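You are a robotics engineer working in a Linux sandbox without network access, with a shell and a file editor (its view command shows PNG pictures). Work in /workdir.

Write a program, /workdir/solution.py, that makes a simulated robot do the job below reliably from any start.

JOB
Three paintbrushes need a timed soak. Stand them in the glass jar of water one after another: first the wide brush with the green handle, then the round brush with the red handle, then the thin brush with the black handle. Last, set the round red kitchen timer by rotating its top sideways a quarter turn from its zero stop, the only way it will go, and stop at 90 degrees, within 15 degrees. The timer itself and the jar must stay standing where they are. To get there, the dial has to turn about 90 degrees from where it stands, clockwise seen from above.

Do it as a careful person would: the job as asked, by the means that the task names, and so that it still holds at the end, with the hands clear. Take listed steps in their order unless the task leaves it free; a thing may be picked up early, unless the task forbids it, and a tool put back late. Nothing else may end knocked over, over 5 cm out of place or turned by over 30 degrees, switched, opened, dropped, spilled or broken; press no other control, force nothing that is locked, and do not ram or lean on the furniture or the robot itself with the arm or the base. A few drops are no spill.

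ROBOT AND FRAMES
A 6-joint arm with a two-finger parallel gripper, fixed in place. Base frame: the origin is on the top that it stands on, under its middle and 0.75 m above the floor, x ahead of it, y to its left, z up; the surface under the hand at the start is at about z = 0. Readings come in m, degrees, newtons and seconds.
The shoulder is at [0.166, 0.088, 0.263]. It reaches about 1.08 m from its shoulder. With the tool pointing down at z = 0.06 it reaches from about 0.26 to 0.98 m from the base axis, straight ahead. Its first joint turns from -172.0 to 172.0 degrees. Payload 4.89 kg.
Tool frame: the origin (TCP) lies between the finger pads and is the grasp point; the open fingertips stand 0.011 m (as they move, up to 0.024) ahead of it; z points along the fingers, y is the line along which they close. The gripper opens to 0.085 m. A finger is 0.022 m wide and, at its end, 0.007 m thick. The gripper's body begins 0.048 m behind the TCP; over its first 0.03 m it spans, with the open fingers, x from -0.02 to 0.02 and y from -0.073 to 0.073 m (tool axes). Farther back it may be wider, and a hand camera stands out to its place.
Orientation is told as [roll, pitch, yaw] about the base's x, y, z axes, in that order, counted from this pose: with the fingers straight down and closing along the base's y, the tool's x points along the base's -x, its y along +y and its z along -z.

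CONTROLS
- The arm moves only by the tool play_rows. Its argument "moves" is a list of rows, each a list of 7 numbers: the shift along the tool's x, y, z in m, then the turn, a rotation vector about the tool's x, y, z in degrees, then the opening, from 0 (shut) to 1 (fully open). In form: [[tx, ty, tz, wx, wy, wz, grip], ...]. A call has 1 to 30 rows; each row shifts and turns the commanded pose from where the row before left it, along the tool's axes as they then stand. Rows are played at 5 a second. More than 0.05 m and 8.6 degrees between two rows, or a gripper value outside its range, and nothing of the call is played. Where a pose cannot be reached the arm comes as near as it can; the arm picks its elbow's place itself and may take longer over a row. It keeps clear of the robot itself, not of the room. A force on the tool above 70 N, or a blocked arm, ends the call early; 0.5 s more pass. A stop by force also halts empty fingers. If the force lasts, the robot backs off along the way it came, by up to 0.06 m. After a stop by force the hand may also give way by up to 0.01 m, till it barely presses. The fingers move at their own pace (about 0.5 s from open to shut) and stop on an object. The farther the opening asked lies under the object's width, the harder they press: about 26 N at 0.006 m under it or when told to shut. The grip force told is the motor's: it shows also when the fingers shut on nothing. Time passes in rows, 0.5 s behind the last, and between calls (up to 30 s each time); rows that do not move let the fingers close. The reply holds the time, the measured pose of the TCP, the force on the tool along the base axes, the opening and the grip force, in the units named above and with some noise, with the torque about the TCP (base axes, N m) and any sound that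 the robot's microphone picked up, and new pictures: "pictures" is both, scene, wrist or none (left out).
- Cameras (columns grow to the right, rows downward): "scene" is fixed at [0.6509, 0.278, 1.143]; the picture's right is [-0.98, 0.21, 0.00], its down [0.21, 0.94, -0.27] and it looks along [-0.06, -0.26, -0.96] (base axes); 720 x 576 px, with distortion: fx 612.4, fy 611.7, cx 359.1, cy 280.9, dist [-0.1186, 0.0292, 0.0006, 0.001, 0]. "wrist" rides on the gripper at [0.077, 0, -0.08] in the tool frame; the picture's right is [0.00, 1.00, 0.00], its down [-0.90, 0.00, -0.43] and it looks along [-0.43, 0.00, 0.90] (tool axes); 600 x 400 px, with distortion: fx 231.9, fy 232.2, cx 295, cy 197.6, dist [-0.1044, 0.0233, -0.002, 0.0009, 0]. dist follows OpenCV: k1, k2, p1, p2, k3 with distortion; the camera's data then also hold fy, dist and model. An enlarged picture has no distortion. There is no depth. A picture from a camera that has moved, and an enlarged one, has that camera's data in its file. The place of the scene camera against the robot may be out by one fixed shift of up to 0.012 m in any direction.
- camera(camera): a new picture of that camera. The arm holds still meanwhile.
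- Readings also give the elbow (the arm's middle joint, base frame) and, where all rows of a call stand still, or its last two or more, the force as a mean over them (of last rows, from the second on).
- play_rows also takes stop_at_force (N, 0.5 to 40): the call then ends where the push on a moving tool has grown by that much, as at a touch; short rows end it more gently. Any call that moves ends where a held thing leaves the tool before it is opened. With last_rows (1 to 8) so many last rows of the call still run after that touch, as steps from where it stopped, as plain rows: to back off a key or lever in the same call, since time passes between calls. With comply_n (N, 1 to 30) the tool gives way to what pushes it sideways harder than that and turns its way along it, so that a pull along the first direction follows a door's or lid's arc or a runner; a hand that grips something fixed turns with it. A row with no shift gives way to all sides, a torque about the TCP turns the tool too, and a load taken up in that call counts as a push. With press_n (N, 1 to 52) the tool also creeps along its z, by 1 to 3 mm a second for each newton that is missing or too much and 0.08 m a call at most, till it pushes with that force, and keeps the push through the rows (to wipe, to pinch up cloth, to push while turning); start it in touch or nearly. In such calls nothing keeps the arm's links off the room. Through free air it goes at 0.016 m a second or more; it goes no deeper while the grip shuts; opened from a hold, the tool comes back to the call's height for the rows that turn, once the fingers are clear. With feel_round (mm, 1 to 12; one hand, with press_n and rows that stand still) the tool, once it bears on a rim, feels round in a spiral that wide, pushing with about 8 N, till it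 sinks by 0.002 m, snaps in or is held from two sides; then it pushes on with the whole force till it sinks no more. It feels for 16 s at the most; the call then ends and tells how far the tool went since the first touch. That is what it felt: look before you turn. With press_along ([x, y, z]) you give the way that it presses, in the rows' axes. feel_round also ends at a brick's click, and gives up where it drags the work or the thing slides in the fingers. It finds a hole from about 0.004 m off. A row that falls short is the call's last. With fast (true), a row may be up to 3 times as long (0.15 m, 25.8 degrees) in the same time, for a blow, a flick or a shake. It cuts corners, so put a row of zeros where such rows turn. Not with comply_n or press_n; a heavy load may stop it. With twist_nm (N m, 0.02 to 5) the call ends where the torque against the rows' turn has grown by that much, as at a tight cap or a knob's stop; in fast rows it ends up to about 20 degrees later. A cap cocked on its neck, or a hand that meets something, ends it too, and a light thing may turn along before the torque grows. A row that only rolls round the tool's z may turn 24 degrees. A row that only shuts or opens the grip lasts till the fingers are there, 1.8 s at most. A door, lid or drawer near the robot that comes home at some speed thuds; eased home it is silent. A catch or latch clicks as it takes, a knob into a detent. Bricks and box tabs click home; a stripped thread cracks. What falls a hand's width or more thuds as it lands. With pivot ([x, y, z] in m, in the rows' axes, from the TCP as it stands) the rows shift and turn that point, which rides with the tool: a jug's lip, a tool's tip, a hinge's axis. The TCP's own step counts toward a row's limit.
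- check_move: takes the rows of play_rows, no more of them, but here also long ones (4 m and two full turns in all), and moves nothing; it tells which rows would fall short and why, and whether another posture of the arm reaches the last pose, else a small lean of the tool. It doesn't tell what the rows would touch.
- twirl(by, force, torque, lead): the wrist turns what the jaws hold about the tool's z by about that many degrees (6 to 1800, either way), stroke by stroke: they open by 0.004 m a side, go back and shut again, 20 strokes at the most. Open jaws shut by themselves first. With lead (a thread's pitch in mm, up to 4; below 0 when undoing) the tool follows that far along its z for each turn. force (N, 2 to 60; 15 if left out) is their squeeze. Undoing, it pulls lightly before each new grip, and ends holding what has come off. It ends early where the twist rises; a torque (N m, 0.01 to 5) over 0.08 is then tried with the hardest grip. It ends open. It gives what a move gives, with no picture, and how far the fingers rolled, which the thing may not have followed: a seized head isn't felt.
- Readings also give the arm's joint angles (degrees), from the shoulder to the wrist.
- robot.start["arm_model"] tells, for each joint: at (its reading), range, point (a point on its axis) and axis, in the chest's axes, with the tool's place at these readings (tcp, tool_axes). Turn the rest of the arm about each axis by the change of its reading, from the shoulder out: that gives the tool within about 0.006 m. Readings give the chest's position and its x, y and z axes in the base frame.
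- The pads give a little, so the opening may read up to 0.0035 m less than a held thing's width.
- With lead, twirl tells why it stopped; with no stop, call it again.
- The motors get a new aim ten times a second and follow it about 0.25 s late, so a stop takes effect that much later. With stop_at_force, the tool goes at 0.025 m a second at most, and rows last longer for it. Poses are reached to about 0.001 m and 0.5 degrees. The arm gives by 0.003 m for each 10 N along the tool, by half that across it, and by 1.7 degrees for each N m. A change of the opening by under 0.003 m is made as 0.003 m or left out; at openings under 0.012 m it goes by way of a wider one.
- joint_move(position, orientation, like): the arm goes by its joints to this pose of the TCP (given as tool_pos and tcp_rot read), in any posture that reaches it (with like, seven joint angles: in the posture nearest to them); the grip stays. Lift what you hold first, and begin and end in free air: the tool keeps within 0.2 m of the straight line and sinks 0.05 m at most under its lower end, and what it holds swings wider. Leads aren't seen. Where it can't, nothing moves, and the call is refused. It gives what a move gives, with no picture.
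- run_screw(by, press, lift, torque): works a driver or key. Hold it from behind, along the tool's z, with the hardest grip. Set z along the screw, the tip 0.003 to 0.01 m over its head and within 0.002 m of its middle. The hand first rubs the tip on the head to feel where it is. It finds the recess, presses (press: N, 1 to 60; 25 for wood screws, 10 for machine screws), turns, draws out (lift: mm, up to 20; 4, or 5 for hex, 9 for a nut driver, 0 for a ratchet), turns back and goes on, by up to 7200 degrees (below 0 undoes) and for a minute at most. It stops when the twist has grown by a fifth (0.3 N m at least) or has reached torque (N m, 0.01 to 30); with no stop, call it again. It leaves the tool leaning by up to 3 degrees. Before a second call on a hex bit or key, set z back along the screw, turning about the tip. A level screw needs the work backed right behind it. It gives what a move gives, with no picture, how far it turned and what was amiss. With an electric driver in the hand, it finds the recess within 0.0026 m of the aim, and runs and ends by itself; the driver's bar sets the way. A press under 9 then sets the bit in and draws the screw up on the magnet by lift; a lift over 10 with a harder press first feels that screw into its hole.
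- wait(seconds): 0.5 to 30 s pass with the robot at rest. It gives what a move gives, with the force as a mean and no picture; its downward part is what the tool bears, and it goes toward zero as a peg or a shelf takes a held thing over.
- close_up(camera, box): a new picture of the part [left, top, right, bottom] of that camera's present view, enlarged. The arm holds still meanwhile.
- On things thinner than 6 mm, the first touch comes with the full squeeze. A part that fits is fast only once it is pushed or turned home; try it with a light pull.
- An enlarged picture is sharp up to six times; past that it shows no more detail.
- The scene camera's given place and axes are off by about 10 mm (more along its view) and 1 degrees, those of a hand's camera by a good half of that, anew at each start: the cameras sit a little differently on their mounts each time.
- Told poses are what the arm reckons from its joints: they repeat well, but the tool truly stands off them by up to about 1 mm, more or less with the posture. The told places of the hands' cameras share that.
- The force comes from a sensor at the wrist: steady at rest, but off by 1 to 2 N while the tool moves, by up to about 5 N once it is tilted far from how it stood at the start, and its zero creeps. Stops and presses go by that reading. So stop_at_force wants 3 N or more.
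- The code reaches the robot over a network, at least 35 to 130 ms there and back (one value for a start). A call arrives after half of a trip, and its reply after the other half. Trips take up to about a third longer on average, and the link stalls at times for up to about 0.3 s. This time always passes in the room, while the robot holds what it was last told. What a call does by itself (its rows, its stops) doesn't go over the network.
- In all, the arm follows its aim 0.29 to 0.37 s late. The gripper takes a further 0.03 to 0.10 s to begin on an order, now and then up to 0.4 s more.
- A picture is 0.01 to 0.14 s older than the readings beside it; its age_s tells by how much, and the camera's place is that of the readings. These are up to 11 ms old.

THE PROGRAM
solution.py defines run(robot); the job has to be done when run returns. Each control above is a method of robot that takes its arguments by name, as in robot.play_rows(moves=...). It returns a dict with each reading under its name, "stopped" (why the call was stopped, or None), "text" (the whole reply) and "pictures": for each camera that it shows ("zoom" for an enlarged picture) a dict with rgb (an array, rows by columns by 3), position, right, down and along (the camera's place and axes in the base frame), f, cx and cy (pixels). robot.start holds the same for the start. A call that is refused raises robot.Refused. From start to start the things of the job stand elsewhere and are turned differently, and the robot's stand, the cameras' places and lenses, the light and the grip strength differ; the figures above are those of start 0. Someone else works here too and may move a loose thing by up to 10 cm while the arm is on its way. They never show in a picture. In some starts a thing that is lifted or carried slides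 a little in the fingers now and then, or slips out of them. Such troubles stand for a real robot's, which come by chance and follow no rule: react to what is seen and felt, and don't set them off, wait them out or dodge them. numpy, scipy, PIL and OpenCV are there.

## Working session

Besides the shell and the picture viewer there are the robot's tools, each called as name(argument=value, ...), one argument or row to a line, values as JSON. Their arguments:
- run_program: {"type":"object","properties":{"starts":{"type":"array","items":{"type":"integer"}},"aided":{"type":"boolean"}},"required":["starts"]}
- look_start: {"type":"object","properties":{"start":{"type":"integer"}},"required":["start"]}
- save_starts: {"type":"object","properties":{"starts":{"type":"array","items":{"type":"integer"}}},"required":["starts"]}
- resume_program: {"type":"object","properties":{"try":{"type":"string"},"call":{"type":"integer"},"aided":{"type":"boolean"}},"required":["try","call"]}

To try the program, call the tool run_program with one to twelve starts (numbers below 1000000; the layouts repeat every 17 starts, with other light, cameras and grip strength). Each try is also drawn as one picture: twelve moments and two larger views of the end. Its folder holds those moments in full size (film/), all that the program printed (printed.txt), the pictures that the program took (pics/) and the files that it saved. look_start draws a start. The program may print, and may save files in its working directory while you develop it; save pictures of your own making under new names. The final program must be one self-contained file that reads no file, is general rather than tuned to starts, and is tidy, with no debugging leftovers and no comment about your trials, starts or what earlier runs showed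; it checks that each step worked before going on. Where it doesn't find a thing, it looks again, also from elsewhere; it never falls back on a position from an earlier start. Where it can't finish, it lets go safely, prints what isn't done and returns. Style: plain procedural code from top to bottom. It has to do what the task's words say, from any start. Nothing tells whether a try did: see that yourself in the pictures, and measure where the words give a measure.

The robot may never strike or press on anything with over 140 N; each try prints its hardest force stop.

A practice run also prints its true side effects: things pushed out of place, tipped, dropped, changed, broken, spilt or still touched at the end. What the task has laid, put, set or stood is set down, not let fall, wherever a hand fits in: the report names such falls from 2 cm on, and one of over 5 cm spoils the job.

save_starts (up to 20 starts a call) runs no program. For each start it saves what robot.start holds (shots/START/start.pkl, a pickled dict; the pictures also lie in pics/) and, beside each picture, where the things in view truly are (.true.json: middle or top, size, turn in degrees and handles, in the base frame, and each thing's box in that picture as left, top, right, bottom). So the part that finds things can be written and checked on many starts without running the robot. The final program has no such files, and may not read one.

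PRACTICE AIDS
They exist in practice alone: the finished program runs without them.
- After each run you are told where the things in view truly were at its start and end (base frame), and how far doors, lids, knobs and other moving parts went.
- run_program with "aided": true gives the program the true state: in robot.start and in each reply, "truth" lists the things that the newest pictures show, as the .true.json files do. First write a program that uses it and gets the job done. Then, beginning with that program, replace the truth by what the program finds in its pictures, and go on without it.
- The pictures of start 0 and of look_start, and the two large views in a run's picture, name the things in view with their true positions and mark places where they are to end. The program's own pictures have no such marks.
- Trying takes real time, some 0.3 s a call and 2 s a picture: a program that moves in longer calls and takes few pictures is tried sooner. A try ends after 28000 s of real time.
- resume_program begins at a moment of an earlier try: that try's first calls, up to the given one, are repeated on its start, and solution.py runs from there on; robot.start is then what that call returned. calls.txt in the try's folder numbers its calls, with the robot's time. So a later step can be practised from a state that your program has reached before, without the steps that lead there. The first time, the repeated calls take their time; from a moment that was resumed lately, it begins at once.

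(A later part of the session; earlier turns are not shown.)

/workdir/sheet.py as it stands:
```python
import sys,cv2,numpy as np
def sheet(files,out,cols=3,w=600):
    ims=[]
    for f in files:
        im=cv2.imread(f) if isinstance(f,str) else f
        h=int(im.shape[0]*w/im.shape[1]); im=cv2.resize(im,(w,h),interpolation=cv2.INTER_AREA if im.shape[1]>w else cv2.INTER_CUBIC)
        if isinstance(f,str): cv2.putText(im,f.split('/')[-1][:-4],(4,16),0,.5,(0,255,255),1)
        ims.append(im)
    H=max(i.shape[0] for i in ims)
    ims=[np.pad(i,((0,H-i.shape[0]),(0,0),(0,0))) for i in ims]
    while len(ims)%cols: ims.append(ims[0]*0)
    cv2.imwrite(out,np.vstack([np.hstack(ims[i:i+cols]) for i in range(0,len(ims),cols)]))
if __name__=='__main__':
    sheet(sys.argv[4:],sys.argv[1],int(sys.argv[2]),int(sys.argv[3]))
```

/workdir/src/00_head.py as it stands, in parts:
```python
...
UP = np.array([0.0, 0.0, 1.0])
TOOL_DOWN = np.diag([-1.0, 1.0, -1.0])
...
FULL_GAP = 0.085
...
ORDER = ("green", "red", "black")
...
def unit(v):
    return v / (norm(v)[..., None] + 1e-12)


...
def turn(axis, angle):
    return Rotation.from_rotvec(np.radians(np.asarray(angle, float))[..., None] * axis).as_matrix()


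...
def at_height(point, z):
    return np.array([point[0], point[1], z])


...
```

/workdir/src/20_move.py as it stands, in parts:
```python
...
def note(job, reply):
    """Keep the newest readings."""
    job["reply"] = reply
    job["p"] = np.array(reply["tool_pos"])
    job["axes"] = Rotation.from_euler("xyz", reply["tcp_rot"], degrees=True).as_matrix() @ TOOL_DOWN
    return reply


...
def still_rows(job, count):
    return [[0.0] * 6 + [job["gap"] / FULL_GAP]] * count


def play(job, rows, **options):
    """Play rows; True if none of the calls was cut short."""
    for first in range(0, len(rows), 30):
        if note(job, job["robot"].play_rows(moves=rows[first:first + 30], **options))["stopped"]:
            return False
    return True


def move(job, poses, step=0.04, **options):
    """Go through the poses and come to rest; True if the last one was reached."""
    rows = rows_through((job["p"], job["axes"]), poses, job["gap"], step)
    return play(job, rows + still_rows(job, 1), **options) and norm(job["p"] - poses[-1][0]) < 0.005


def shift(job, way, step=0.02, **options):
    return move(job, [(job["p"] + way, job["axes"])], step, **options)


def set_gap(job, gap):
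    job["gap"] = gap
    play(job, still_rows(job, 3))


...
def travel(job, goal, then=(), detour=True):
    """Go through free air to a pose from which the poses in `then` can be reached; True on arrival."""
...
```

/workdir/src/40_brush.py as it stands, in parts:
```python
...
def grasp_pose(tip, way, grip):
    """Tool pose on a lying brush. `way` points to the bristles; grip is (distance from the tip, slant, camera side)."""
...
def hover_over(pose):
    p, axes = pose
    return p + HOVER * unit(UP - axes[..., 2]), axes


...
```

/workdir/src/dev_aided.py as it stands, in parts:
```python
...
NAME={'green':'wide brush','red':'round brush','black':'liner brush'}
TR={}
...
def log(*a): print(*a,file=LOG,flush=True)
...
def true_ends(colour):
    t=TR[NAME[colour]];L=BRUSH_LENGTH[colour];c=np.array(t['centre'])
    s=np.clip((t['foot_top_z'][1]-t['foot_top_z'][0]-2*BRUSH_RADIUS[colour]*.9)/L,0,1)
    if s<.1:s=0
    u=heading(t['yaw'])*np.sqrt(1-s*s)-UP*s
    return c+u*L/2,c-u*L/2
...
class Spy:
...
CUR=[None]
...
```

run_program(
  starts=[0],
  aided=true,
)

```text
start 0: the program ran to its end; ended at 173 s after 120 calls; force stops 0; side effects: none; picture: runs/006_start0/film.png
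truly, at the start (base frame, m): wide brush middle [0.644, 0.054, 0.006], turned -138.0 degrees; rinse jar middle [0.487, 0.074, 0.046], turned -53.0 degrees; round brush middle [0.982, 0.06, 0.004], turned 161.0 degrees; liner brush middle [0.562, -0.095, 0.002], turned -138.0 degrees; dial middle [0.29, -0.001, 0.048], turned to 0.0 degrees (shut 0.0, open 355.0); wheel head middle [0.42, -0.235, 0.039], turned to -0.0 degrees (shut 0.0, open 360.0); gesso pump middle [0.735, -0.359, 0.173], slid to -0.0 (shut 0.0, open 0.013); black-tipped pen cap middle [0.448, -0.356, 0.005], turned -6.0 degrees; black-tipped pen middle [0.503, -0.359, 0.005], turned -5.0 degrees; sponge middle [0.37, -0.41, 0.016]; practice canvas board middle [0.605, -0.235, 0.002], turned -176.0 degrees; white paint pot lid middle [0.52, -0.475, 0.029], turned -180.0 degrees; yellow paint pot lid middle [0.445, -0.495, 0.029], turned -180.0 degrees; stirring stick middle [0.58, -0.408, 0.003], turned 3.0 degrees; white paint pot middle [0.52, -0.475, 0.016], turned -180.0 degrees; yellow paint pot middle [0.445, -0.495, 0.016], turned -180.0 degrees
truly, at the end (base frame, m): wide brush middle [0.502, 0.084, 0.082], turned -132.0 degrees; rinse jar middle [0.487, 0.074, 0.046], turned -53.0 degrees; round brush middle [0.478, 0.06, 0.077], turned 79.0 degrees; liner brush middle [0.571, -0.105, 0.002], turned -135.0 degrees; dial middle [0.29, -0.001, 0.048], turned to 0.0 degrees (shut 0.0, open 355.0); practice canvas board middle [0.605, -0.235, 0.002], turned -176.0 degrees; wheel head middle [0.42, -0.235, 0.039], turned to -0.0 degrees (shut 0.0, open 360.0); gesso cup middle [0.83, -0.22, 0.021], turned -180.0 degrees; gesso pump middle [0.735, -0.359, 0.173], slid to -0.0 (shut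 0.0, open 0.013); gesso bottle middle [0.735, -0.37, 0.07], turned -180.0 degrees; black-tipped pen middle [0.503, -0.359, 0.005], turned -5.0 degrees; kitchen timer middle [0.29, -0.001, 0.017], turned -160.0 degrees; mixing cup middle [0.835, -0.32, 0.021], turned -180.0 degrees; black-tipped pen cap middle [0.448, -0.356, 0.005], turned -6.0 degrees; stirring stick middle [0.58, -0.408, 0.003], turned 3.0 degrees; blue paint pot lid middle [0.67, -0.48, 0.029], turned -180.0 degrees
truly, parts that move: dial turns from 0 (shut) to 355 (open) degrees: 0 at the start, 0 to 0 on the way, 0 at the end; wheel head turns from 0 (shut) to 360 (open) degrees: -0 at the start, -0 to -0 on the way, -0 at the end; gesso pump slides from 0 (shut) to 13 (open) mm: -0 at the start, -0 to -0 on the way, -0 at the end; dryer drawer slides from 0 (shut) to 205 (open) mm: -0 at the start, -0 to -0 on the way, -0 at the end
```

```bash
cd /workdir; sed 's/, /,/g; s/stopped in row/ST/; s/: the force on the tool changed by as much as was as.\?.\?.\?//' runs/006_start0/log.txt | grep -v ' camera ' | cut -c1-190 | awk 'NR<=22 || (NR>=52 && NR<=78)'; grep -A0 -E '^(picked|depth|green|red)' runs/006_start0/log.txt
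```

```text
1 play 3 1.5 [0.4558,-0.2687,0.3888] [0.0,-0.1,0.0] F [0.3,-0.4,-0.3] g 0.0565 0.1   inhand [-188,323,383] c [0.644,0.054,0.006] y-138.0 t2 z[-0.003,0.014]
3 play 21 6.6 [0.7015,0.106,0.1002] [0.2,24.9,42.2] F [0.6,-0.4,0.1] g 0.0565 0.1   inhand [31,0,118] c [0.644,0.054,0.006] y-138.0 t2 z[-0.003,0.014]
5 play 4 8.1 [0.6944,0.0994,0.0573] [-0.1,25.3,42.0] F [0.7,0.1,0.2] g 0.0365 0.1   inhand [39,0,75] c [0.644,0.054,0.006] y-138.0 t2 z[-0.003,0.014]
6 play 14 11.5 [0.6901,0.0945,0.0254] [-0.1,24.8,41.7] F [1.6,-0.3,0.6] g 0.0365 0.0 ST 14inhand [48,1,43] c [0.644,0.054,0.006] y-138.0 t2 z[-0.003,0.014]
7 play 2 12.6 [0.69,0.0947,0.0283] [-0.2,24.8,41.6] F [1.5,-0.5,0.2] g 0.0365 0.1   inhand [46,0,46] c [0.644,0.054,0.006] y-138.0 t2 z[-0.003,0.014]
8 play 3 14.3 [0.69,0.0947,0.0283] [-0.2,24.8,41.6] F [1.7,-0.5,-0.2] g 0.008 25.8   inhand [46,0,46] c [0.644,0.054,0.006] y-138.0 t3 z[-0.003,0.014]
9 play 6 16.2 [0.7017,0.1057,0.1012] [-0.2,24.8,41.6] F [0.9,-0.1,0.0] g 0.008 26.0   inhand [47,1,46] c [0.655,0.065,0.079] y-138.0 t3 z[0.07,0.087]
picked green ((0.145,25,1),True)
12 play 19 21.1 [0.5301,0.1036,0.3236] [5.7,-49.2,55.6] F [-0.5,0.6,-1.4] g 0.008 26.3   inhand [46,1,47] c [0.528,0.111,0.258] y-132.0 t73 z[0.168,0.348]
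15 play 4 22.7 [0.5198,0.0936,0.2758] [5.0,-49.4,56.1] F [-0.7,0.5,-0.1] g 0.008 25.8   inhand [46,1,47] c [0.519,0.101,0.21] y-131.0 t73 z[0.12,0.301]
16 play 30 29.4 [0.4982,0.0689,0.1649] [5.0,-49.4,56.5] F [-0.4,0.8,-0.1] g 0.008 26.0   inhand [47,1,47] c [0.497,0.076,0.099] y-131.0 t73 z[0.009,0.19]
17 play 5 30.7 [0.497,0.0673,0.1581] [5.0,-49.3,56.6] F [-0.8,1.1,-0.9] g 0.008 25.8 ST 4 inhand [46,0,46] c [0.496,0.074,0.093] y-131.0 t72 z[0.003,0.183]
18 play 2 31.8 [0.4974,0.0684,0.1603] [5.0,-49.4,56.6] F [-0.7,0.9,-0.6] g 0.008 25.8   inhand [46,1,46] c [0.496,0.075,0.095] y-131.0 t72 z[0.005,0.185]
19 play 3 33.4 [0.4974,0.0684,0.1603] [5.0,-49.4,56.6] F [-1.1,0.9,-0.8] g 0.028 0.0   inhand [49,0,64] c [0.502,0.085,0.082] y-131.0 t57 z[0.001,0.163]
20 play 6 35.3 [0.4782,0.0307,0.2221] [5.0,-49.4,56.6] F [-0.7,1.2,-0.3] g 0.028 0.0   inhand [68,-2,136] c [0.502,0.085,0.082] y-131.0 t57 z[0.001,0.163]
21 play 5 37.0 [0.4788,0.0312,0.2823] [5.0,-49.4,56.6] F [-0.5,0.7,-1.1] g 0.028 0.0   inhand [115,-5,174] c [0.502,0.085,0.082] y-131.0 t57 z[0.001,0.163]
depth -0.0020936852362427303
now {'name': 'wide brush','centre': [0.502,0.085,0.082],'size': [0.185,0.012,0.012],'yaw': -131.0,'tilt': 57,'foot_top_z': [0.001,0.163]} {'name': 'rinse jar','centre': [0.487,0.074,0.046],'
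green [[-0.02,-0.029,0.006],[0.05,0.051,0.158]]
24 play 3 38.6 [0.4788,0.0311,0.2823] [5.0,-49.4,56.6] F [-0.5,0.9,-1.1] g 0.056 0.0   inhand [15,-438,373] c [0.982,0.06,0.004] y161.0 t1 z[-0.002,0.011]
26 play 25 44.5 [0.9555,0.0683,0.0991] [0.0,0.1,-19.1] F [0.5,-0.1,-0.1] g 0.056 0.0   inhand [-28,1,95] c [0.982,0.06,0.004] y161.0 t1 z[-0.002,0.011]
28 play 4 46.0 [0.9566,0.0689,0.0546] [0.0,0.1,-19.1] F [0.2,0.0,0.4] g 0.036 0.0   inhand [-27,0,51] c [0.982,0.06,0.004] y161.0 t1 z[-0.002,0.011]
now {'name': 'round brush','centre': [0.478,0.06,0.077],'size': [0.175,0.009,0.009],'yaw': 79.0,'tilt': 61,'foot_top_z': [0.001,0.153]} {'name': 'rinse jar','centre': [0.487,0.074,0.046],'si
green [[-0.02,-0.029,0.006],[0.05,0.049,0.158]]
red [[0.001,0.035,0.005],[-0.019,-0.063,0.149]]
65 play 3 104.4 [0.4394,0.1444,0.2673] [16.2,-58.9,-89.5] F [0.1,0.0,-1.6] g 0.056 0.2   inhand [103,20,363] c [0.562,-0.095,0.002] y-138.0 t1 z[-0.001,0.006]
67 play 30 111.3 [0.6076,-0.037,0.1421] [-5.4,26.4,34.6] F [0.8,0.1,0.6] g 0.056 0.3   inhand [1,-7,158] c [0.562,-0.095,0.002] y-138.0 t1 z[-0.001,0.006]
68 play 3 112.6 [0.6158,-0.0465,0.101] [-0.1,25.3,42.4] F [1.0,0.0,0.8] g 0.056 0.0   inhand [23,1,120] c [0.562,-0.095,0.002] y-138.0 t1 z[-0.001,0.006]
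70 play 4 114.2 [0.6091,-0.0531,0.0569] [0.1,24.9,42.0] F [1.1,0.0,0.3] g 0.036 0.0   inhand [34,0,76] c [0.562,-0.095,0.002] y-138.0 t1 z[-0.001,0.006]
71 play 14 117.5 [0.6046,-0.0576,0.0256] [0.1,24.8,42.0] F [1.5,0.6,1.2] g 0.036 0.0 ST 14inhand [42,1,45] c [0.562,-0.095,0.002] y-138.0 t1 z[-0.001,0.006]
72 play 2 118.6 [0.6043,-0.0572,0.0283] [0.1,24.8,42.0] F [1.7,0.5,-0.2] g 0.036 0.0   inhand [40,0,48] c [0.562,-0.095,0.002] y-138.0 t1 z[-0.001,0.006]
73 play 3 120.3 [0.6051,-0.0574,0.0292] [0.1,24.8,42.0] F [1.8,0.3,2.9] g 0.0 21.2   inhand [41,0,49] c [0.562,-0.096,0.002] y-138.0 t34 z[-0.002,0.007]
74 play 6 122.2 [0.6167,-0.0466,0.1016] [0.1,24.8,42.0] F [0.6,-0.7,-0.6] g 0.0 20.9   inhand [25,0,121] c [0.562,-0.096,0.002] y-138.0 t30 z[-0.002,0.007]
picked black None
now {'name': 'liner brush','centre': [0.562,-0.096,0.002],'size': [0.175,0.005,0.005],'yaw': -138.0,'tilt': 30,'foot_top_z': [-0.002,0.007]} {'name': 'rinse jar','centre': [0.487,0.074,0.046
77 play 3 124.0 [0.6167,-0.0466,0.1014] [0.1,24.8,42.0] F [0.0,-0.6,-0.6] g 0.0568 0.0   inhand [25,0,121] c [0.562,-0.096,0.002] y-138.0 t30 z[-0.002,0.007]
79 play 2 125.3 [0.6165,-0.0474,0.1012] [0.1,24.8,42.0] F [0.7,-0.1,-0.3] g 0.0568 0.0   inhand [25,0,121] c [0.562,-0.096,0.002] y-138.0 t30 z[-0.002,0.007]
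81 play 4 126.8 [0.6077,-0.0539,0.0561] [-0.2,25.2,41.8] F [1.4,-0.5,0.2] g 0.0367 0.1   inhand [33,-1,75] c [0.562,-0.096,0.002] y-138.0 t30 z[-0.002,0.007]
82 play 14 130.2 [0.6042,-0.0589,0.0253] [-0.1,25.2,41.9] F [1.0,0.5,0.6] g 0.0367 0.2 ST 14inhand [41,1,45] c [0.562,-0.096,0.002] y-138.0 t30 z[-0.002,0.007]
83 play 2 131.3 [0.6041,-0.059,0.0284] [-0.2,25.2,41.8] F [1.2,0.1,-0.5] g 0.0367 0.1   inhand [39,1,48] c [0.562,-0.096,0.002] y-138.0 t30 z[-0.002,0.007]
84 play 3 132.8 [0.6048,-0.0587,0.0293] [-0.3,25.2,41.8] F [1.6,0.4,2.7] g 0.0 20.9   inhand [40,-3,49] c [0.565,-0.099,0.002] y-137.0 t141 z[-0.002,0.007]
85 play 6 134.7 [0.6163,-0.0474,0.1016] [-0.2,25.2,41.9] F [1.5,0.2,-0.3] g 0.0 21.2   inhand [23,-4,121] c [0.565,-0.099,0.002] y-137.0 t127 z[-0.002,0.007]
picked black None
now {'name': 'liner brush','centre': [0.565,-0.099,0.002],'size': [0.175,0.005,0.005],'yaw': -137.0,'tilt': 127,'foot_top_z': [-0.002,0.007]} {'name': 'rinse jar','centre': [0.487,0.074,0.04
88 play 3 136.5 [0.6163,-0.0475,0.1014] [-0.2,25.2,41.9] F [1.0,0.1,-0.7] g 0.0555 0.0   inhand [23,-4,121] c [0.565,-0.099,0.002] y-137.0 t127 z[-0.002,0.007]
90 play 2 137.8 [0.6176,-0.0499,0.1003] [-0.2,25.2,42.9] F [1.4,0.0,-0.4] g 0.0555 0.1   inhand [23,0,120] c [0.565,-0.099,0.002] y-137.0 t127 z[-0.002,0.007]
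92 play 4 139.4 [0.6113,-0.0559,0.0572] [0.1,24.8,43.0] F [1.2,-0.3,-0.2] g 0.0355 0.0   inhand [34,0,77] c [0.565,-0.099,0.002] y-137.0 t127 z[-0.002,0.007]
93 play 14 142.7 [0.6068,-0.0606,0.0252] [0.1,24.8,43.0] F [2.1,-0.1,1.2] g 0.0355 0.0 ST 14inhand [42,0,45] c [0.565,-0.099,0.002] y-137.0 t127 z[-0.002,0.007]
94 play 2 143.8 [0.6067,-0.0606,0.0287] [0.1,24.8,43.0] F [1.3,0.4,-0.2] g 0.0355 0.0   inhand [40,0,48] c [0.565,-0.099,0.002] y-137.0 t127 z[-0.002,0.007]
picked green ((0.145, 25, 1), True)
--
depth -0.0020936852362427303
--
green [[-0.02, -0.029, 0.006], [0.05, 0.051, 0.158]]
--
picked red ((0.06, 0, 1), False)
--
picked red ((0.13499999999999998, 25, 1), True)
--
depth -0.0020261343140716504
--
green [[-0.02, -0.029, 0.006], [0.05, 0.049, 0.158]]
red [[0.001, 0.035, 0.005], [-0.019, -0.063, 0.149]]
--
picked black None
--
picked black None
--
picked black None
--
picked black None
--
picked black None
```

```bash
cd /workdir; cat > tmp/exp.py <<'EOF'

def run(robot):
    robot=Spy(robot)
    job=dict(robot=robot,gap=FULL_GAP,held=None,standing={},lying={c:true_ends(c) for c in ORDER},places={'jar':at_height(TR['rinse jar']['centre'],0),'timer':at_height(TR['dial']['centre'],0)})
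    note(job,robot.start)
    colour='black';CUR[0]=colour
    R=open('res.txt','w')
    set_gap(job,0.0);print('empty',job['reply']['finger_gap'],job['reply']['finger_force'],file=R)
    for slant,back,off in [(0,.04,.0015),(0,.04,.0),(0,.04,.003),(10,.04,.0015),(10,.04,0),(20,.04,.0015),(20,.04,0),(30,.04,0),(20,.055,.001),(0,.1,.001)]:
        tip,end=true_ends(colour)
        p,axes=grasp_pose(tip,unit(tip-end),(.175-back,slant,1))
        job['gap']=.03
        travel(job,hover_over((p,axes)))
        robot.camera(camera='wrist')
        move(job,[(p+.008*UP,axes)],.02)
        move(job,[(p-.006*UP,axes)],.002,stop_at_force=3)
        z0=job['p'][2];f0=job['reply']['contact_force'][2]
        shift(job,off*UP)
        z1=job['p'][2];f1=job['reply']['contact_force'][2]
        set_gap(job,0.0)
        z2=job['p'][2];f2=job['reply']['contact_force'][2]
        p2=job['p'].copy()
        shift(job,.04*UP)
        t=TR[NAME[colour]]
        print(slant,back,off,'model %.4f'%(p[2]-.001),z0,f0,z1,f1,z2,f2,'gap',job['reply']['finger_gap'],job['reply']['finger_force'],t['centre'],t['foot_top_z'],file=R,flush=True)
        robot.close_up(camera='wrist',box=[145,50,445,350])
        move(job,[(p2+.001*UP,axes)],.01)
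        set_gap(job,.03);shift(job,.05*UP)
    for a in (0,90,180,270):
        c=job['places']['timer'];ax=turn(UP,a-90+20.)@TOOL_DOWN
        job['gap']=FULL_GAP
        if travel(job,(c+[0,0,.085]+ax[:,0]*.02,ax)): robot.close_up(camera='wrist',box=[195,170,395,330])
EOF
cat src/00_head.py src/10_arm.py src/20_move.py src/40_brush.py src/dev_aided.py tmp/exp.py > solution.py
```

```text
(no output)
```

run_program(
  starts=[13],
  aided=true,
)

```text
start 13: the program ran to its end; ended at 179 s after 134 calls; force stops 0; side effects: none; picture: runs/007_start13/film.png
truly, at the start (base frame, m): wide brush middle [0.51, -0.575, 0.006], turned -139.0 degrees; rinse jar middle [0.308, -0.346, 0.046], turned 68.0 degrees; round brush middle [0.635, -0.635, 0.004], turned -101.0 degrees; liner brush middle [0.441, -0.413, 0.002], turned 89.0 degrees; dial middle [0.206, -0.254, 0.048], turned to 0.0 degrees (shut 0.0, open 355.0)
truly, at the end (base frame, m): wide brush middle [0.51, -0.575, 0.006], turned -139.0 degrees; rinse jar middle [0.308, -0.346, 0.046], turned 68.0 degrees; round brush middle [0.635, -0.635, 0.004], turned -101.0 degrees; liner brush middle [0.445, -0.41, 0.002], turned 86.0 degrees; dial middle [0.206, -0.254, 0.048], turned to 0.0 degrees (shut 0.0, open 355.0); kitchen timer middle [0.206, -0.254, 0.017], turned -30.0 degrees; half-done ring painting middle [0.018, -0.286, 0.002], turned 129.0 degrees; wheel head middle [0.131, -0.463, 0.039], turned to -0.0 degrees (shut 0.0, open 360.0); banding wheel middle [0.131, -0.463, 0.015], turned 135.0 degrees; spoilt index card middle [-0.109, -0.245, 0.001], its own corners [[-0.088, -0.174, 0.0], [-0.181, -0.26, 0.0], [-0.129, -0.316, 0.0], [-0.037, -0.229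, 0.001]], 100% lying open; practice canvas board middle [0.262, -0.594, 0.002], turned 139.0 degrees; black-tipped pen cap middle [0.065, -0.568, 0.005], turned -51.0 degrees; black-tipped pen middle [0.102, -0.61, 0.005], turned -50.0 degrees; sponge middle [-0.028, -0.552, 0.016]
truly, parts that move: dial turns from 0 (shut) to 355 (open) degrees: 0 at the start, 0 to 0 on the way, 0 at the end; pen drawer slides from 0 (shut) to 300 (open) mm: 0 at the start, 0 to 0 on the way, 0 at the end; wheel head turns from 0 (shut) to 360 (open) degrees: -0 at the start, -0 to -0 on the way, -0 at the end; gesso pump slides from 0 (shut) to 13 (open) mm: -0 at the start, -0 to -0 on the way, -0 at the end; tool drawer slides from 0 (shut) to 300 (open) mm: 0 at the start, 0 to 0 on the way, 0 at the end
```

```bash
cd /workdir; d=$(ls -d runs/*_start13 | tail -1); cat $d/res.txt; z=($(ls $d/pics/*zoom.png)); echo ${#z[@]}; python3 sheet.py tmp/a.png 4 450 ${z[0]} ${z[3]} ${z[6]} ${z[7]} ${z[@]:10}
```

```text
empty 0.0 25.2
0 0.04 0.0015 model 0.0240 0.0238 2.0 0.0254 -0.1 0.0275 4.6 gap 0.0 25.1 [0.442, -0.413, 0.002] [-0.001, 0.006]
0 0.04 0.0 model 0.0240 0.0238 0.4 0.0238 0.2 0.0243 1.6 gap 0.0 25.3 [0.442, -0.412, 0.002] [-0.002, 0.007]
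0 0.04 0.003 model 0.0240 0.0238 0.6 0.027 -0.1 0.0278 2.8 gap 0.0 24.6 [0.443, -0.412, 0.002] [-0.002, 0.007]
10 0.04 0.0015 model 0.0255 0.0256 0.8 0.027 0.2 0.0287 4.4 gap 0.0 24.2 [0.447, -0.412, 0.002] [-0.002, 0.007]
10 0.04 0 model 0.0255 0.0257 0.3 0.0257 0.5 0.0284 6.6 gap 0.0 24.9 [0.447, -0.412, 0.002] [-0.002, 0.007]
20 0.04 0.0015 model 0.0263 0.0263 -0.2 0.0274 -0.7 0.0273 -0.7 gap 0.0032 26.7 [0.447, -0.411, 0.043] [0.039, 0.048]
20 0.04 0 model 0.0263 0.0264 0.5 0.0264 0.0 0.0269 1.0 gap 0.0035 26.4 [0.446, -0.411, 0.042] [0.038, 0.047]
30 0.04 0 model 0.0263 0.0264 0.0 0.0264 -0.4 0.0269 1.6 gap 0.0035 26.6 [0.445, -0.411, 0.043] [0.039, 0.047]
20 0.055 0.001 model 0.0263 0.0264 0.5 0.0273 0.3 0.0273 0.2 gap 0.0035 26.6 [0.446, -0.41, 0.042] [0.039, 0.046]
0 0.1 0.001 model 0.0240 0.024 0.3 0.0249 -0.7 0.0249 -0.4 gap 0.0047 28.8 [0.444, -0.41, 0.043] [0.039, 0.047]
14
```

View /workdir/tmp/a.png

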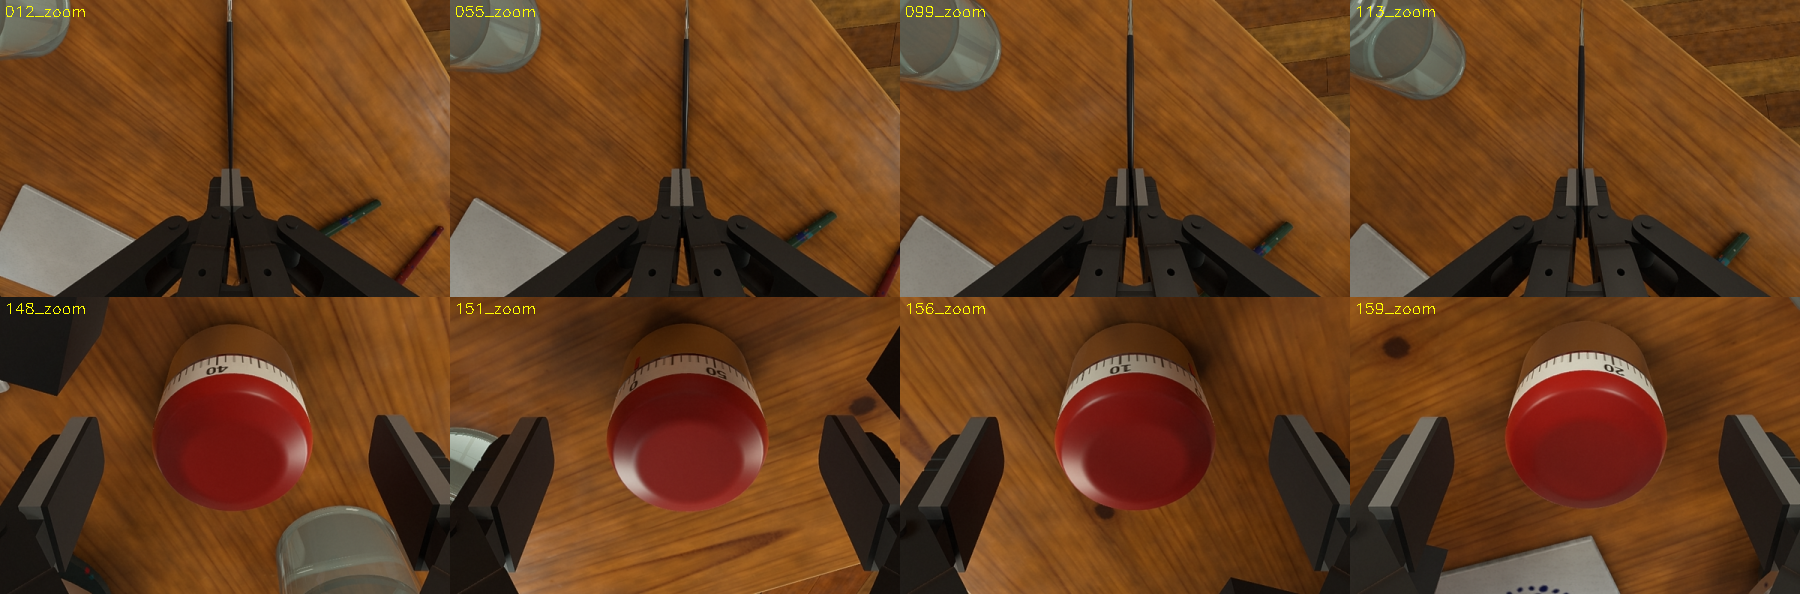

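```bash
cd /workdir
python3 - <<'EOF'
s=open('tmp/exp.py').read()
a=s.index('for slant,back,off in'); b=s.index(':\n',a)
s=s[:a]+"for slant,back,off in [(25,.05,0),(25,.05,-.001),(25,.05,.001),(15,.05,0),(15,.05,-.001),(5,.05,-.001),(5,.05,0),(0,.05,-.002),(35,.05,0),(25,.04,-.001),(25,.06,0),(-30,.09,0),(-15,.11,0),(0,.085,0),(20,.05,0),(30,.05,-.0005)]"+s[b:]
s=s.replace("(.175-back,slant,1)","(.175-back,slant,1 if slant>=0 else -1)").replace("        robot.close_up(camera='wrist',box=[145,50,445,350])\n","")
s=s[:s.index('    for a in (0,90')]+'''
    c=job['places']['timer'];job['gap']=FULL_GAP
    ax=turn(UP,45.)@TOOL_DOWN
    travel(job,(c+[0,0,.12],ax));robot.camera(camera='wrist')
    move(job,[(c+[0,0,.058],ax)],.01)
    set_gap(job,.05)
    def st(tag): print(tag,job['p'],job['reply']['tcp_rot'],job['reply']['contact_force'],job['reply']['finger_gap'],TR['dial']['now'],TR['kitchen timer']['centre'],TR['kitchen timer']['yaw'],job['reply']['stopped'],file=R,flush=True)
    st('shut');robot.close_up(camera='wrist',box=[225,170,365,260])
    play(job,still_rows(job,5),press_n=12);st('press')
    play(job,[[0,0,0,0,0,5.,.05/.085]]*18+still_rows(job,2),press_n=12);st('turn');print(job['reply']['text'],file=R)
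    robot.close_up(camera='wrist',box=[225,170,365,260])
    set_gap(job,FULL_GAP);st('open')
    shift(job,.06*UP);st('up')
    for a in (0,90,180,270):
        ax=turn(UP,a-90+20.)@TOOL_DOWN
        if travel(job,(c+[0,0,.085]+ax[:,0]*.02,ax)): robot.close_up(camera='wrist',box=[235,165,355,245])
'''
open('tmp/exp.py','w').write(s)
EOF
cat src/00_head.py src/10_arm.py src/20_move.py src/40_brush.py src/dev_aided.py tmp/exp.py > solution.py
```

```text
(no output)
```

run_program(
  starts=[2,7],
  aided=true,
)

```text
start 2: the program ran to its end; ended at 301 s after 212 calls; force stops 1, the hardest at 70 N; side effects: none; picture: runs/008_start2/film.png
truly, at the start (base frame, m): wide brush middle [0.396, 0.514, 0.006], turned -123.0 degrees; rinse jar middle [0.313, 0.186, 0.046], turned 90.0 degrees; round brush middle [0.759, 0.672, 0.004], turned 87.0 degrees; liner brush middle [0.642, 0.446, 0.002], turned 62.0 degrees; dial middle [0.206, 0.244, 0.048], turned to 0.0 degrees (shut 0.0, open 355.0); kitchen timer middle [0.206, 0.244, 0.017], turned 43.0 degrees
truly, at the end (base frame, m): wide brush middle [0.396, 0.514, 0.006], turned -123.0 degrees; rinse jar middle [0.313, 0.186, 0.046], turned 90.0 degrees; round brush middle [0.759, 0.672, 0.004], turned 87.0 degrees; liner brush middle [0.65, 0.441, 0.002], turned 59.0 degrees; dial middle [0.204, 0.255, 0.048], turned to 15.8 degrees (shut 0.0, open 355.0); kitchen timer middle [0.204, 0.255, 0.017], turned 15.0 degrees; half-done ring painting middle [0.286, 0.018, 0.002], turned -141.0 degrees; wheel head middle [0.463, 0.131, 0.039], turned to -0.0 degrees (shut 0.0, open 360.0); banding wheel middle [0.463, 0.131, 0.015], turned -135.0 degrees; spoilt index card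 middle [0.245, -0.109, 0.001], its own corners [[0.174, -0.088, 0.0], [0.26, -0.181, 0.0], [0.316, -0.129, 0.0], [0.229, -0.037, 0.001]], 100% lying open; practice canvas board middle [0.594, 0.262, 0.002], turned -131.0 degrees; black-tipped pen cap middle [0.568, 0.065, 0.005], turned 39.0 degrees; black-tipped pen middle [0.61, 0.102, 0.005], turned 40.0 degrees; sponge middle [0.552, -0.028, 0.016]
truly, parts that move: dial turns from 0 (shut) to 355 (open) degrees: 0 at the start, 0 to 18.6 on the way, 15.8 at the end; gesso pump slides from 0 (shut) to 13 (open) mm: -0 at the start, -0 to -0 on the way, -0 at the end; pen drawer slides from 0 (shut) to 300 (open) mm: 0 at the start, 0 to 0 on the way, 0 at the end; wheel head turns from 0 (shut) to 360 (open) degrees: -0 at the start, -0 to -0 on the way, -0 at the end; dryer drawer slides from 0 (shut) to 205 (open) mm: -0 at the start, -0 to -0 on the way, -0 at the end

start 7: the program ran to its end; ended at 317 s after 205 calls; force stops 0; side effects: none; picture: runs/008_start7/film.png
truly, at the start (base frame, m): wide brush middle [0.908, 0.01, 0.006], turned 138.0 degrees; rinse jar middle [0.392, -0.069, 0.046], turned 150.0 degrees; round brush middle [0.717, -0.141, 0.004], turned -6.0 degrees; liner brush middle [0.669, -0.051, 0.002], turned -2.0 degrees; dial middle [0.501, 0.029, 0.048], turned to 0.0 degrees (shut 0.0, open 355.0); gesso pump middle [0.635, -0.359, 0.173], slid to -0.0 (shut 0.0, open 0.013); gesso bottle middle [0.635, -0.37, 0.07], turned -180.0 degrees; blue paint pot lid middle [0.57, -0.48, 0.029], turned -180.0 degrees; stirring stick middle [0.48, -0.408, 0.003], turned 3.0 degrees; orange paint pot lid middle [0.495, -0.495, 0.029], turned -180.0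 degrees; practice canvas board middle [0.505, -0.235, 0.002], turned -176.0 degrees; blue paint pot middle [0.57, -0.48, 0.016], turned -180.0 degrees; mixer cup middle [0.72, -0.52, 0.082], slid to -0.0 (shut 0.0, open 0.004); orange paint flip lid middle [0.554, -0.606, 0.099], turned to -0.0 degrees (shut 0.0, open 150.0); green paint flip lid middle [0.503, -0.603, 0.099], turned to -0.0 degrees (shut 0.0, open 150.0); black-tipped pen middle [0.403, -0.359, 0.005], turned -5.0 degrees
truly, at the end (base frame, m): wide brush middle [0.908, 0.01, 0.006], turned 138.0 degrees; rinse jar middle [0.392, -0.069, 0.046], turned 150.0 degrees; round brush middle [0.717, -0.141, 0.004], turned -6.0 degrees; liner brush middle [0.672, -0.065, 0.002], turned -3.0 degrees; dial middle [0.501, 0.029, 0.048], turned to 86.4 degrees (shut 0.0, open 355.0); kitchen timer middle [0.501, 0.029, 0.017], turned 130.0 degrees; practice canvas board middle [0.505, -0.235, 0.002], turned -176.0 degrees; gesso cup middle [0.73, -0.22, 0.021], turned -180.0 degrees; wheel head middle [0.32, -0.235, 0.039], turned to -0.0 degrees (shut 0.0, open 360.0); black-tipped pen middle [0.403, -0.359, 0.005], turned -5.0 degrees; gesso pump middle [0.635, -0.359, 0.173], slid to -0.0 (shut 0.0, open 0.013); mixing cup middle [0.735, -0.32, 0.021], turned -180.0 degrees; gesso bottle middle [0.635, -0.37, 0.07], turned -180.0 degrees; black-tipped pen cap middle [0.348, -0.356, 0.005], turned -6.0 degrees
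truly, parts that move: dial turns from 0 (shut) to 355 (open) degrees: 0 at the start, 0 to 89.7 on the way, 86.4 at the end; gesso pump slides from 0 (shut) to 13 (open) mm: -0 at the start, -0 to -0 on the way, -0 at the end; mixer cup slides from 0 (shut) to 4 (open) mm: -0 at the start, -0 to -0 on the way, -0 at the end; orange paint flip lid turns from 0 (shut) to 150 (open) degrees: -0 at the start, -0 to -0 on the way, -0 at the end; green paint flip lid turns from 0 (shut) to 150 (open) degrees: -0 at the start, -0 to -0 on the way, -0 at the end; wheel head turns from 0 (shut) to 360 (open) degrees: -0 at the start, -0 to -0 on the way, -0 at the end; mixer power button slides from 0 (shut) to 2 (open) mm: -0 at the start, -0 to -0 on the way, -0 at the end; dryer drawer slides from 0 (shut) to 205 (open) mm: -0 at the start, -0 to -0 on the way, -0 at the end
```

```bash
cd /workdir; for s in 2 7; do d=$(ls -d runs/*_start$s | tail -1); cat $d/res.txt | sed 's/, /,/g' | grep -v -E '^(chest|elbow|joint|clock|tool_pos|tcp_rot|moment|finger_)'; done; z=($(ls $d/pics/*zoom.png)); python3 sheet.py tmp/a.png 3 550 ${z[@]}
```

```text
empty 0.0 32.8
25 0.05 0 model 0.0264 0.0258 1.2 0.0258 1.0 0.0263 1.0 gap 0.0035 36.3 [0.642,0.446,0.042] [0.039,0.046]
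25 0.05 -0.001 model 0.0264 0.0257 0.9 0.0257 3.1 0.0262 4.0 gap 0.0035 36.3 [0.642,0.446,0.041] [0.038,0.044]
25 0.05 0.001 model 0.0264 0.0257 0.8 0.0267 0.5 0.0267 0.4 gap 0.0035 36.7 [0.644,0.446,0.043] [0.039,0.046]
15 0.05 0 model 0.0260 0.0254 1.2 0.0254 0.9 0.0258 1.5 gap 0.0035 36.3 [0.643,0.447,0.042] [0.038,0.047]
15 0.05 -0.001 model 0.0260 0.0254 0.7 0.0253 2.7 0.0259 4.9 gap 0.0035 37.1 [0.643,0.446,0.041] [0.037,0.045]
5 0.05 -0.001 model 0.0249 0.0241 1.0 0.0241 3.4 0.0251 4.6 gap 0.0035 35.5 [0.643,0.445,0.041] [0.037,0.046]
5 0.05 0 model 0.0249 0.0241 0.8 0.0241 0.6 0.0274 7.2 gap 0.0 32.9 [0.646,0.444,0.002] [-0.002,0.007]
0 0.05 -0.002 model 0.0240 0.0234 0.7 0.0234 4.7 0.0239 7.0 gap 0.0038 36.8 [0.652,0.441,0.04] [0.037,0.044]
35 0.05 0 model 0.0260 0.0252 0.9 0.0252 0.5 0.0256 1.9 gap 0.0035 36.9 [0.653,0.44,0.042] [0.039,0.045]
25 0.04 -0.001 model 0.0264 0.0258 0.3 0.0257 2.7 0.0262 4.3 gap 0.0035 36.2 [0.651,0.44,0.042] [0.037,0.046]
25 0.06 0 model 0.0264 0.0256 0.7 0.0256 0.5 0.0261 2.3 gap 0.0038 36.9 [0.652,0.441,0.042] [0.039,0.046]
-30 0.09 0 model 0.0263 0.0255 0.4 0.0256 -0.1 0.026 1.2 gap 0.0049 38.3 [0.651,0.441,0.042] [0.039,0.046]
-15 0.11 0 model 0.0260 0.0255 0.7 0.0255 0.9 0.026 1.4 gap 0.0049 38.0 [0.651,0.44,0.042] [0.039,0.045]
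0 0.085 0 model 0.0240 0.0233 1.0 0.0233 0.9 0.0238 1.4 gap 0.0049 38.1 [0.65,0.441,0.042] [0.038,0.045]
20 0.05 0 model 0.0263 0.0258 0.6 0.0258 0.5 0.0263 2.2 gap 0.0035 36.5 [0.65,0.441,0.042] [0.039,0.046]
30 0.05 -0.0005 model 0.0263 0.0258 0.9 0.0258 0.9 0.0262 3.3 gap 0.0035 36.6 [0.651,0.442,0.042] [0.039,0.044]
shut [0.2057 0.2436 0.0591] [0.1,0.2,44.7] [-1.0,-0.8,-0.3] 0.0619 0.0 [0.205,0.243,0.018] 43.0 None
press [0.206  0.2443 0.0565] [0.1,-0.2,44.7] [-0.2,0.3,0.7] 0.0619 2.9 [0.206,0.244,0.018] 45.0 None
turn [0.2064 0.2446 0.0528] [0.2,-0.4,-0.7] [1.6,1.6,0.2] 0.0619 18.5 [0.205,0.244,0.018] 15.0 stopped in row 11: the force on the tool passed its limit at 70 N (the readings are from after the stop); the commanded pose is now the measured one
contact_force: [1.6,1.6,0.2]
stops so far: 1,the hardest at 70 N
stopped in row 11: the force on the tool passed its limit at 70 N (the readings are from after the stop); the commanded pose is now the measured one
open [0.2063 0.2439 0.0513] [0.1,-0.1,-0.9] [0.0,-0.7,-1.1] 0.0851 18.5 [0.205,0.258,0.021] 15.0 None
up [0.2055 0.2438 0.1111] [0.1,-0.1,-0.9] [-0.4,0.0,-0.9] 0.0851 18.3 [0.204,0.255,0.017] 15.0 None
empty 0.0 18.3
25 0.05 0 model 0.0264 0.0259 -0.4 0.0259 -0.5 0.0264 0.9 gap 0.0037 18.9 [0.668,-0.051,0.042] [0.039,0.045]
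25 0.05 -0.001 model 0.0264 0.0258 0.1 0.0258 2.2 0.0263 4.4 gap 0.0037 8.7 [0.669,-0.051,0.041] [0.037,0.045]
25 0.05 0.001 model 0.0264 0.0259 -0.1 0.0269 -1.1 0.0269 -1.1 gap 0.0037 18.7 [0.668,-0.051,0.043] [0.038,0.047]
15 0.05 0 model 0.0260 0.0255 0.5 0.0255 0.2 0.026 1.8 gap 0.0037 18.9 [0.669,-0.051,0.042] [0.038,0.047]
15 0.05 -0.001 model 0.0260 0.0255 0.3 0.0255 2.2 0.026 3.3 gap 0.0 16.9 [0.671,-0.053,0.002] [-0.002,0.007]
5 0.05 -0.001 model 0.0249 0.0243 1.0 0.0243 3.0 0.0247 4.6 gap 0.0039 19.2 [0.671,-0.062,0.042] [0.038,0.045]
5 0.05 0 model 0.0249 0.0242 1.4 0.0242 1.1 0.0275 8.5 gap 0.0 18.0 [0.672,-0.063,0.002] [-0.002,0.007]
0 0.05 -0.002 model 0.0240 0.0235 1.6 0.0234 6.2 0.024 8.5 gap 0.0 18.4 [0.671,-0.064,0.002] [-0.001,0.006]
35 0.05 0 model 0.0260 0.0256 -0.5 0.0256 -0.7 0.026 1.3 gap 0.0037 19.2 [0.672,-0.061,0.042] [0.038,0.046]
25 0.04 -0.001 model 0.0264 0.0259 -0.7 0.0259 1.4 0.0263 3.8 gap 0.0037 18.5 [0.672,-0.063,0.041] [0.037,0.045]
25 0.06 0 model 0.0264 0.0258 -0.2 0.0258 -0.4 0.0263 1.1 gap 0.0039 19.7 [0.672,-0.063,0.042] [0.038,0.045]
-30 0.09 0 model 0.0263 0.0257 3.1 0.0257 2.8 0.0262 4.0 gap 0.0048 20.0 [0.672,-0.064,0.042] [0.039,0.046]
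-15 0.11 0 model 0.0260 0.0256 2.3 0.0256 2.0 0.0261 3.3 gap 0.0048 21.0 [0.671,-0.064,0.042] [0.039,0.045]
0 0.085 0 model 0.0240 0.0236 1.7 0.0236 1.7 0.0241 2.6 gap 0.0048 20.1 [0.671,-0.064,0.042] [0.038,0.046]
20 0.05 0 model 0.0263 0.0258 0.0 0.0258 -0.3 0.0263 1.6 gap 0.0037 19.2 [0.672,-0.064,0.042] [0.038,0.046]
30 0.05 -0.0005 model 0.0263 0.0257 0.3 0.0257 -0.1 0.0261 1.8 gap 0.0037 19.3 [0.672,-0.065,0.042] [0.038,0.046]
shut [0.5006 0.0294 0.058 ] [0.2,0.3,45.0] [0.0,-0.1,2.2] 0.0616 0.3 [0.501,0.029,0.017] 130.0 None
press [0.5007 0.0294 0.0579] [0.1,0.3,45.0] [-2.1,0.3,9.9] 0.0616 0.3 [0.501,0.029,0.017] 130.0 None
turn [0.5009 0.0299 0.0579] [0.0,0.0,-44.6] [-2.9,0.3,12.1] 0.0616 89.7 [0.501,0.029,0.017] 130.0 None
contact_force: [-2.9,0.3,12.1]
mean force: [-3.12,0.12,12.41]
open [0.501  0.0299 0.0579] [0.1,0.0,-44.6] [0.0,-0.2,0.9] 0.0849 89.5 [0.501,0.029,0.017] 130.0 None
up [0.5009 0.0296 0.1142] [0.1,0.0,-44.6] [0.7,-0.3,-0.2] 0.0849 89.3 [0.501,0.029,0.017] 130.0 None
```

View /workdir/tmp/a.png

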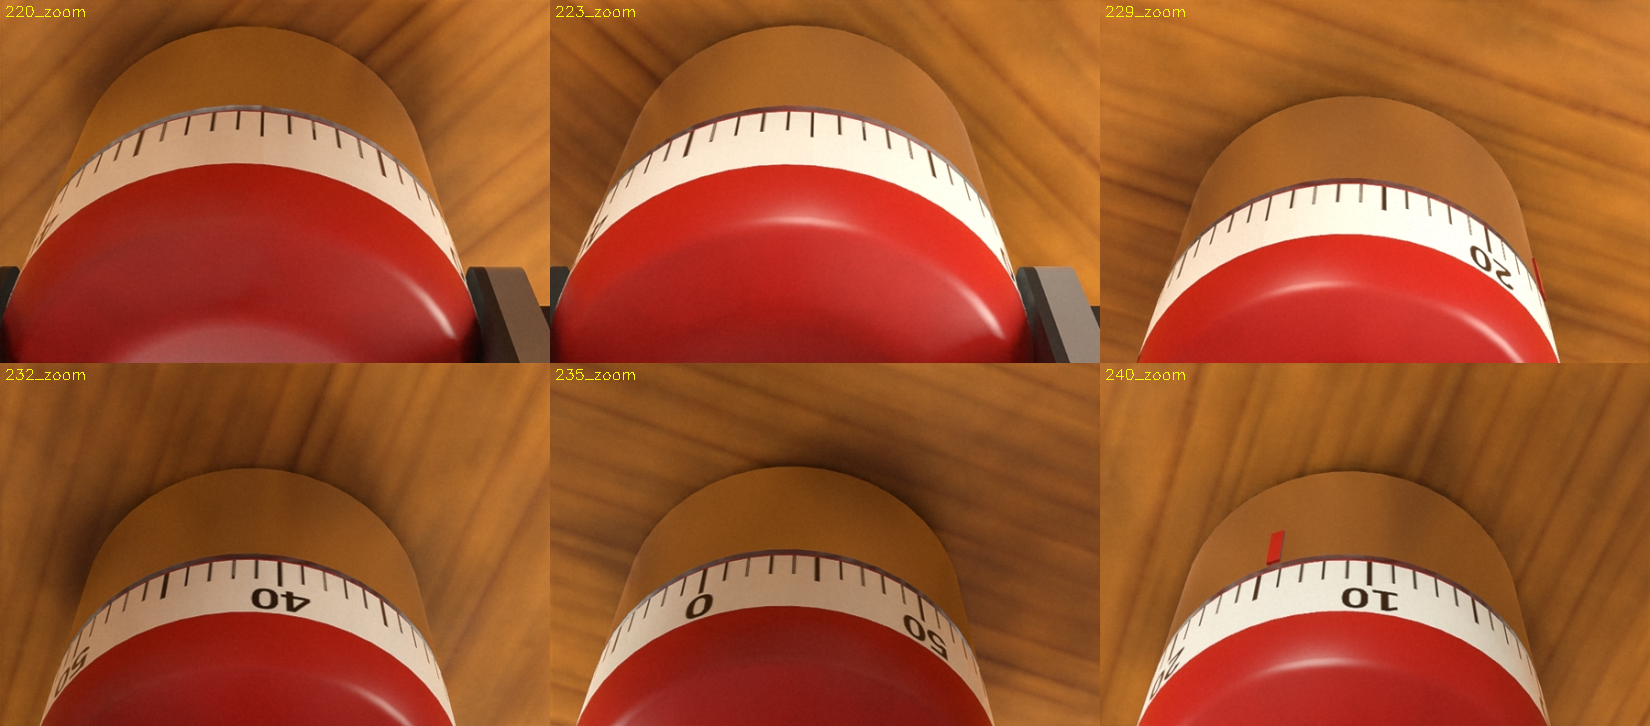

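```bash
cd /workdir; d=runs/008_start2; sed 's/, /,/g' $d/log.txt | tail -32 | head -22| cut -c1-170 | sed 's/inhand.*//'; z=($(ls $d/pics/*zoom.png)); w=($(ls $d/pics/*wrist.png)); python3 sheet.py tmp/a.png 3 500 ${w[-1]} ${z[@]:0:2}
```

```text
175 play 3 247.2 [0.626,0.4004,0.0262] [0.1,30.1,-119.8] F [-0.1,0.5,3.3] g 0.0035 36.4   
176 play 4 248.7 [0.6264,0.4004,0.065] [-0.2,29.9,-120.0] F [0.2,0.1,-0.2] g 0.0035 36.6   
177 play 5 250.5 [0.6255,0.4002,0.0269] [0.2,30.1,-120.3] F [0.1,0.6,0.3] g 0.0035 36.6   
178 play 3 252.0 [0.6256,0.4002,0.0269] [0.2,30.1,-120.3] F [0.0,0.7,0.3] g 0.0301 0.1   
179 play 4 253.5 [0.6257,0.4002,0.0772] [0.2,30.1,-120.3] F [0.1,0.6,-0.5] g 0.0301 0.1   
181 play 30 260.4 [0.3116,0.2824,0.2404] [6.8,-3.1,3.1] F [0.0,0.1,-0.4] g 0.0851 0.0   
182 play 11 263.4 [0.2065,0.2426,0.1206] [0.0,0.2,45.3] F [0.1,0.0,-0.1] g 0.0851 0.0   
183 camera wrist
184 play 8 265.8 [0.2061,0.2438,0.0586] [0.0,0.2,45.2] F [-0.1,-0.2,-0.4] g 0.0851 0.1   
185 play 3 267.3 [0.2057,0.2436,0.0591] [0.1,0.2,44.7] F [-1.0,-0.8,-0.3] g 0.0619 40.8   
186 close_up wrist
187 play 5 269.1 [0.206,0.2443,0.0565] [0.1,-0.2,44.7] F [-0.2,0.3,0.7] g 0.0619 40.5   
188 play 20 271.9 [0.2064,0.2446,0.0528] [0.2,-0.4,-0.7] F [1.6,1.6,0.2] g 0.0619 41.0 stopped in row 11: the force on the tool passed its limit at 70 N (the  
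189 close_up wrist
190 play 3 274.1 [0.2063,0.2439,0.0513] [0.1,-0.1,-0.9] F [0.0,-0.7,-1.1] g 0.0851 0.1   
191 play 4 275.6 [0.2055,0.2438,0.1111] [0.1,-0.1,-0.9] F [-0.4,0.0,-0.9] g 0.0851 0.0   
193 play 12 278.9 [0.1998,0.2632,0.0852] [0.0,-0.3,-69.9] F [-0.4,0.2,0.3] g 0.0851 0.1   
194 close_up wrist
195 check 14 would fall short: row 14 (row 14: the arm would meet the robot's body; short by 0.005 m and 1.0 degrees; no clear posture reaches the last pose from here; it
196 check 24 would fall short: row 24 (row 24: the arm would meet the robot's body; short by 0.006 m and 0.0 degrees; no clear posture reaches the last pose from here; it
197 check 14 would fall short: row 14 (row 14: the arm would meet the robot's body; short by 0.005 m and 1.0 degrees; no clear posture reaches the last pose from here; it
198 check 24 would fall short: row 5,6,7,8 (row 5: the arm would meet the robot's body; short by 0.024 m and 3.0 degrees; another posture of the arm reaches the last pose
```

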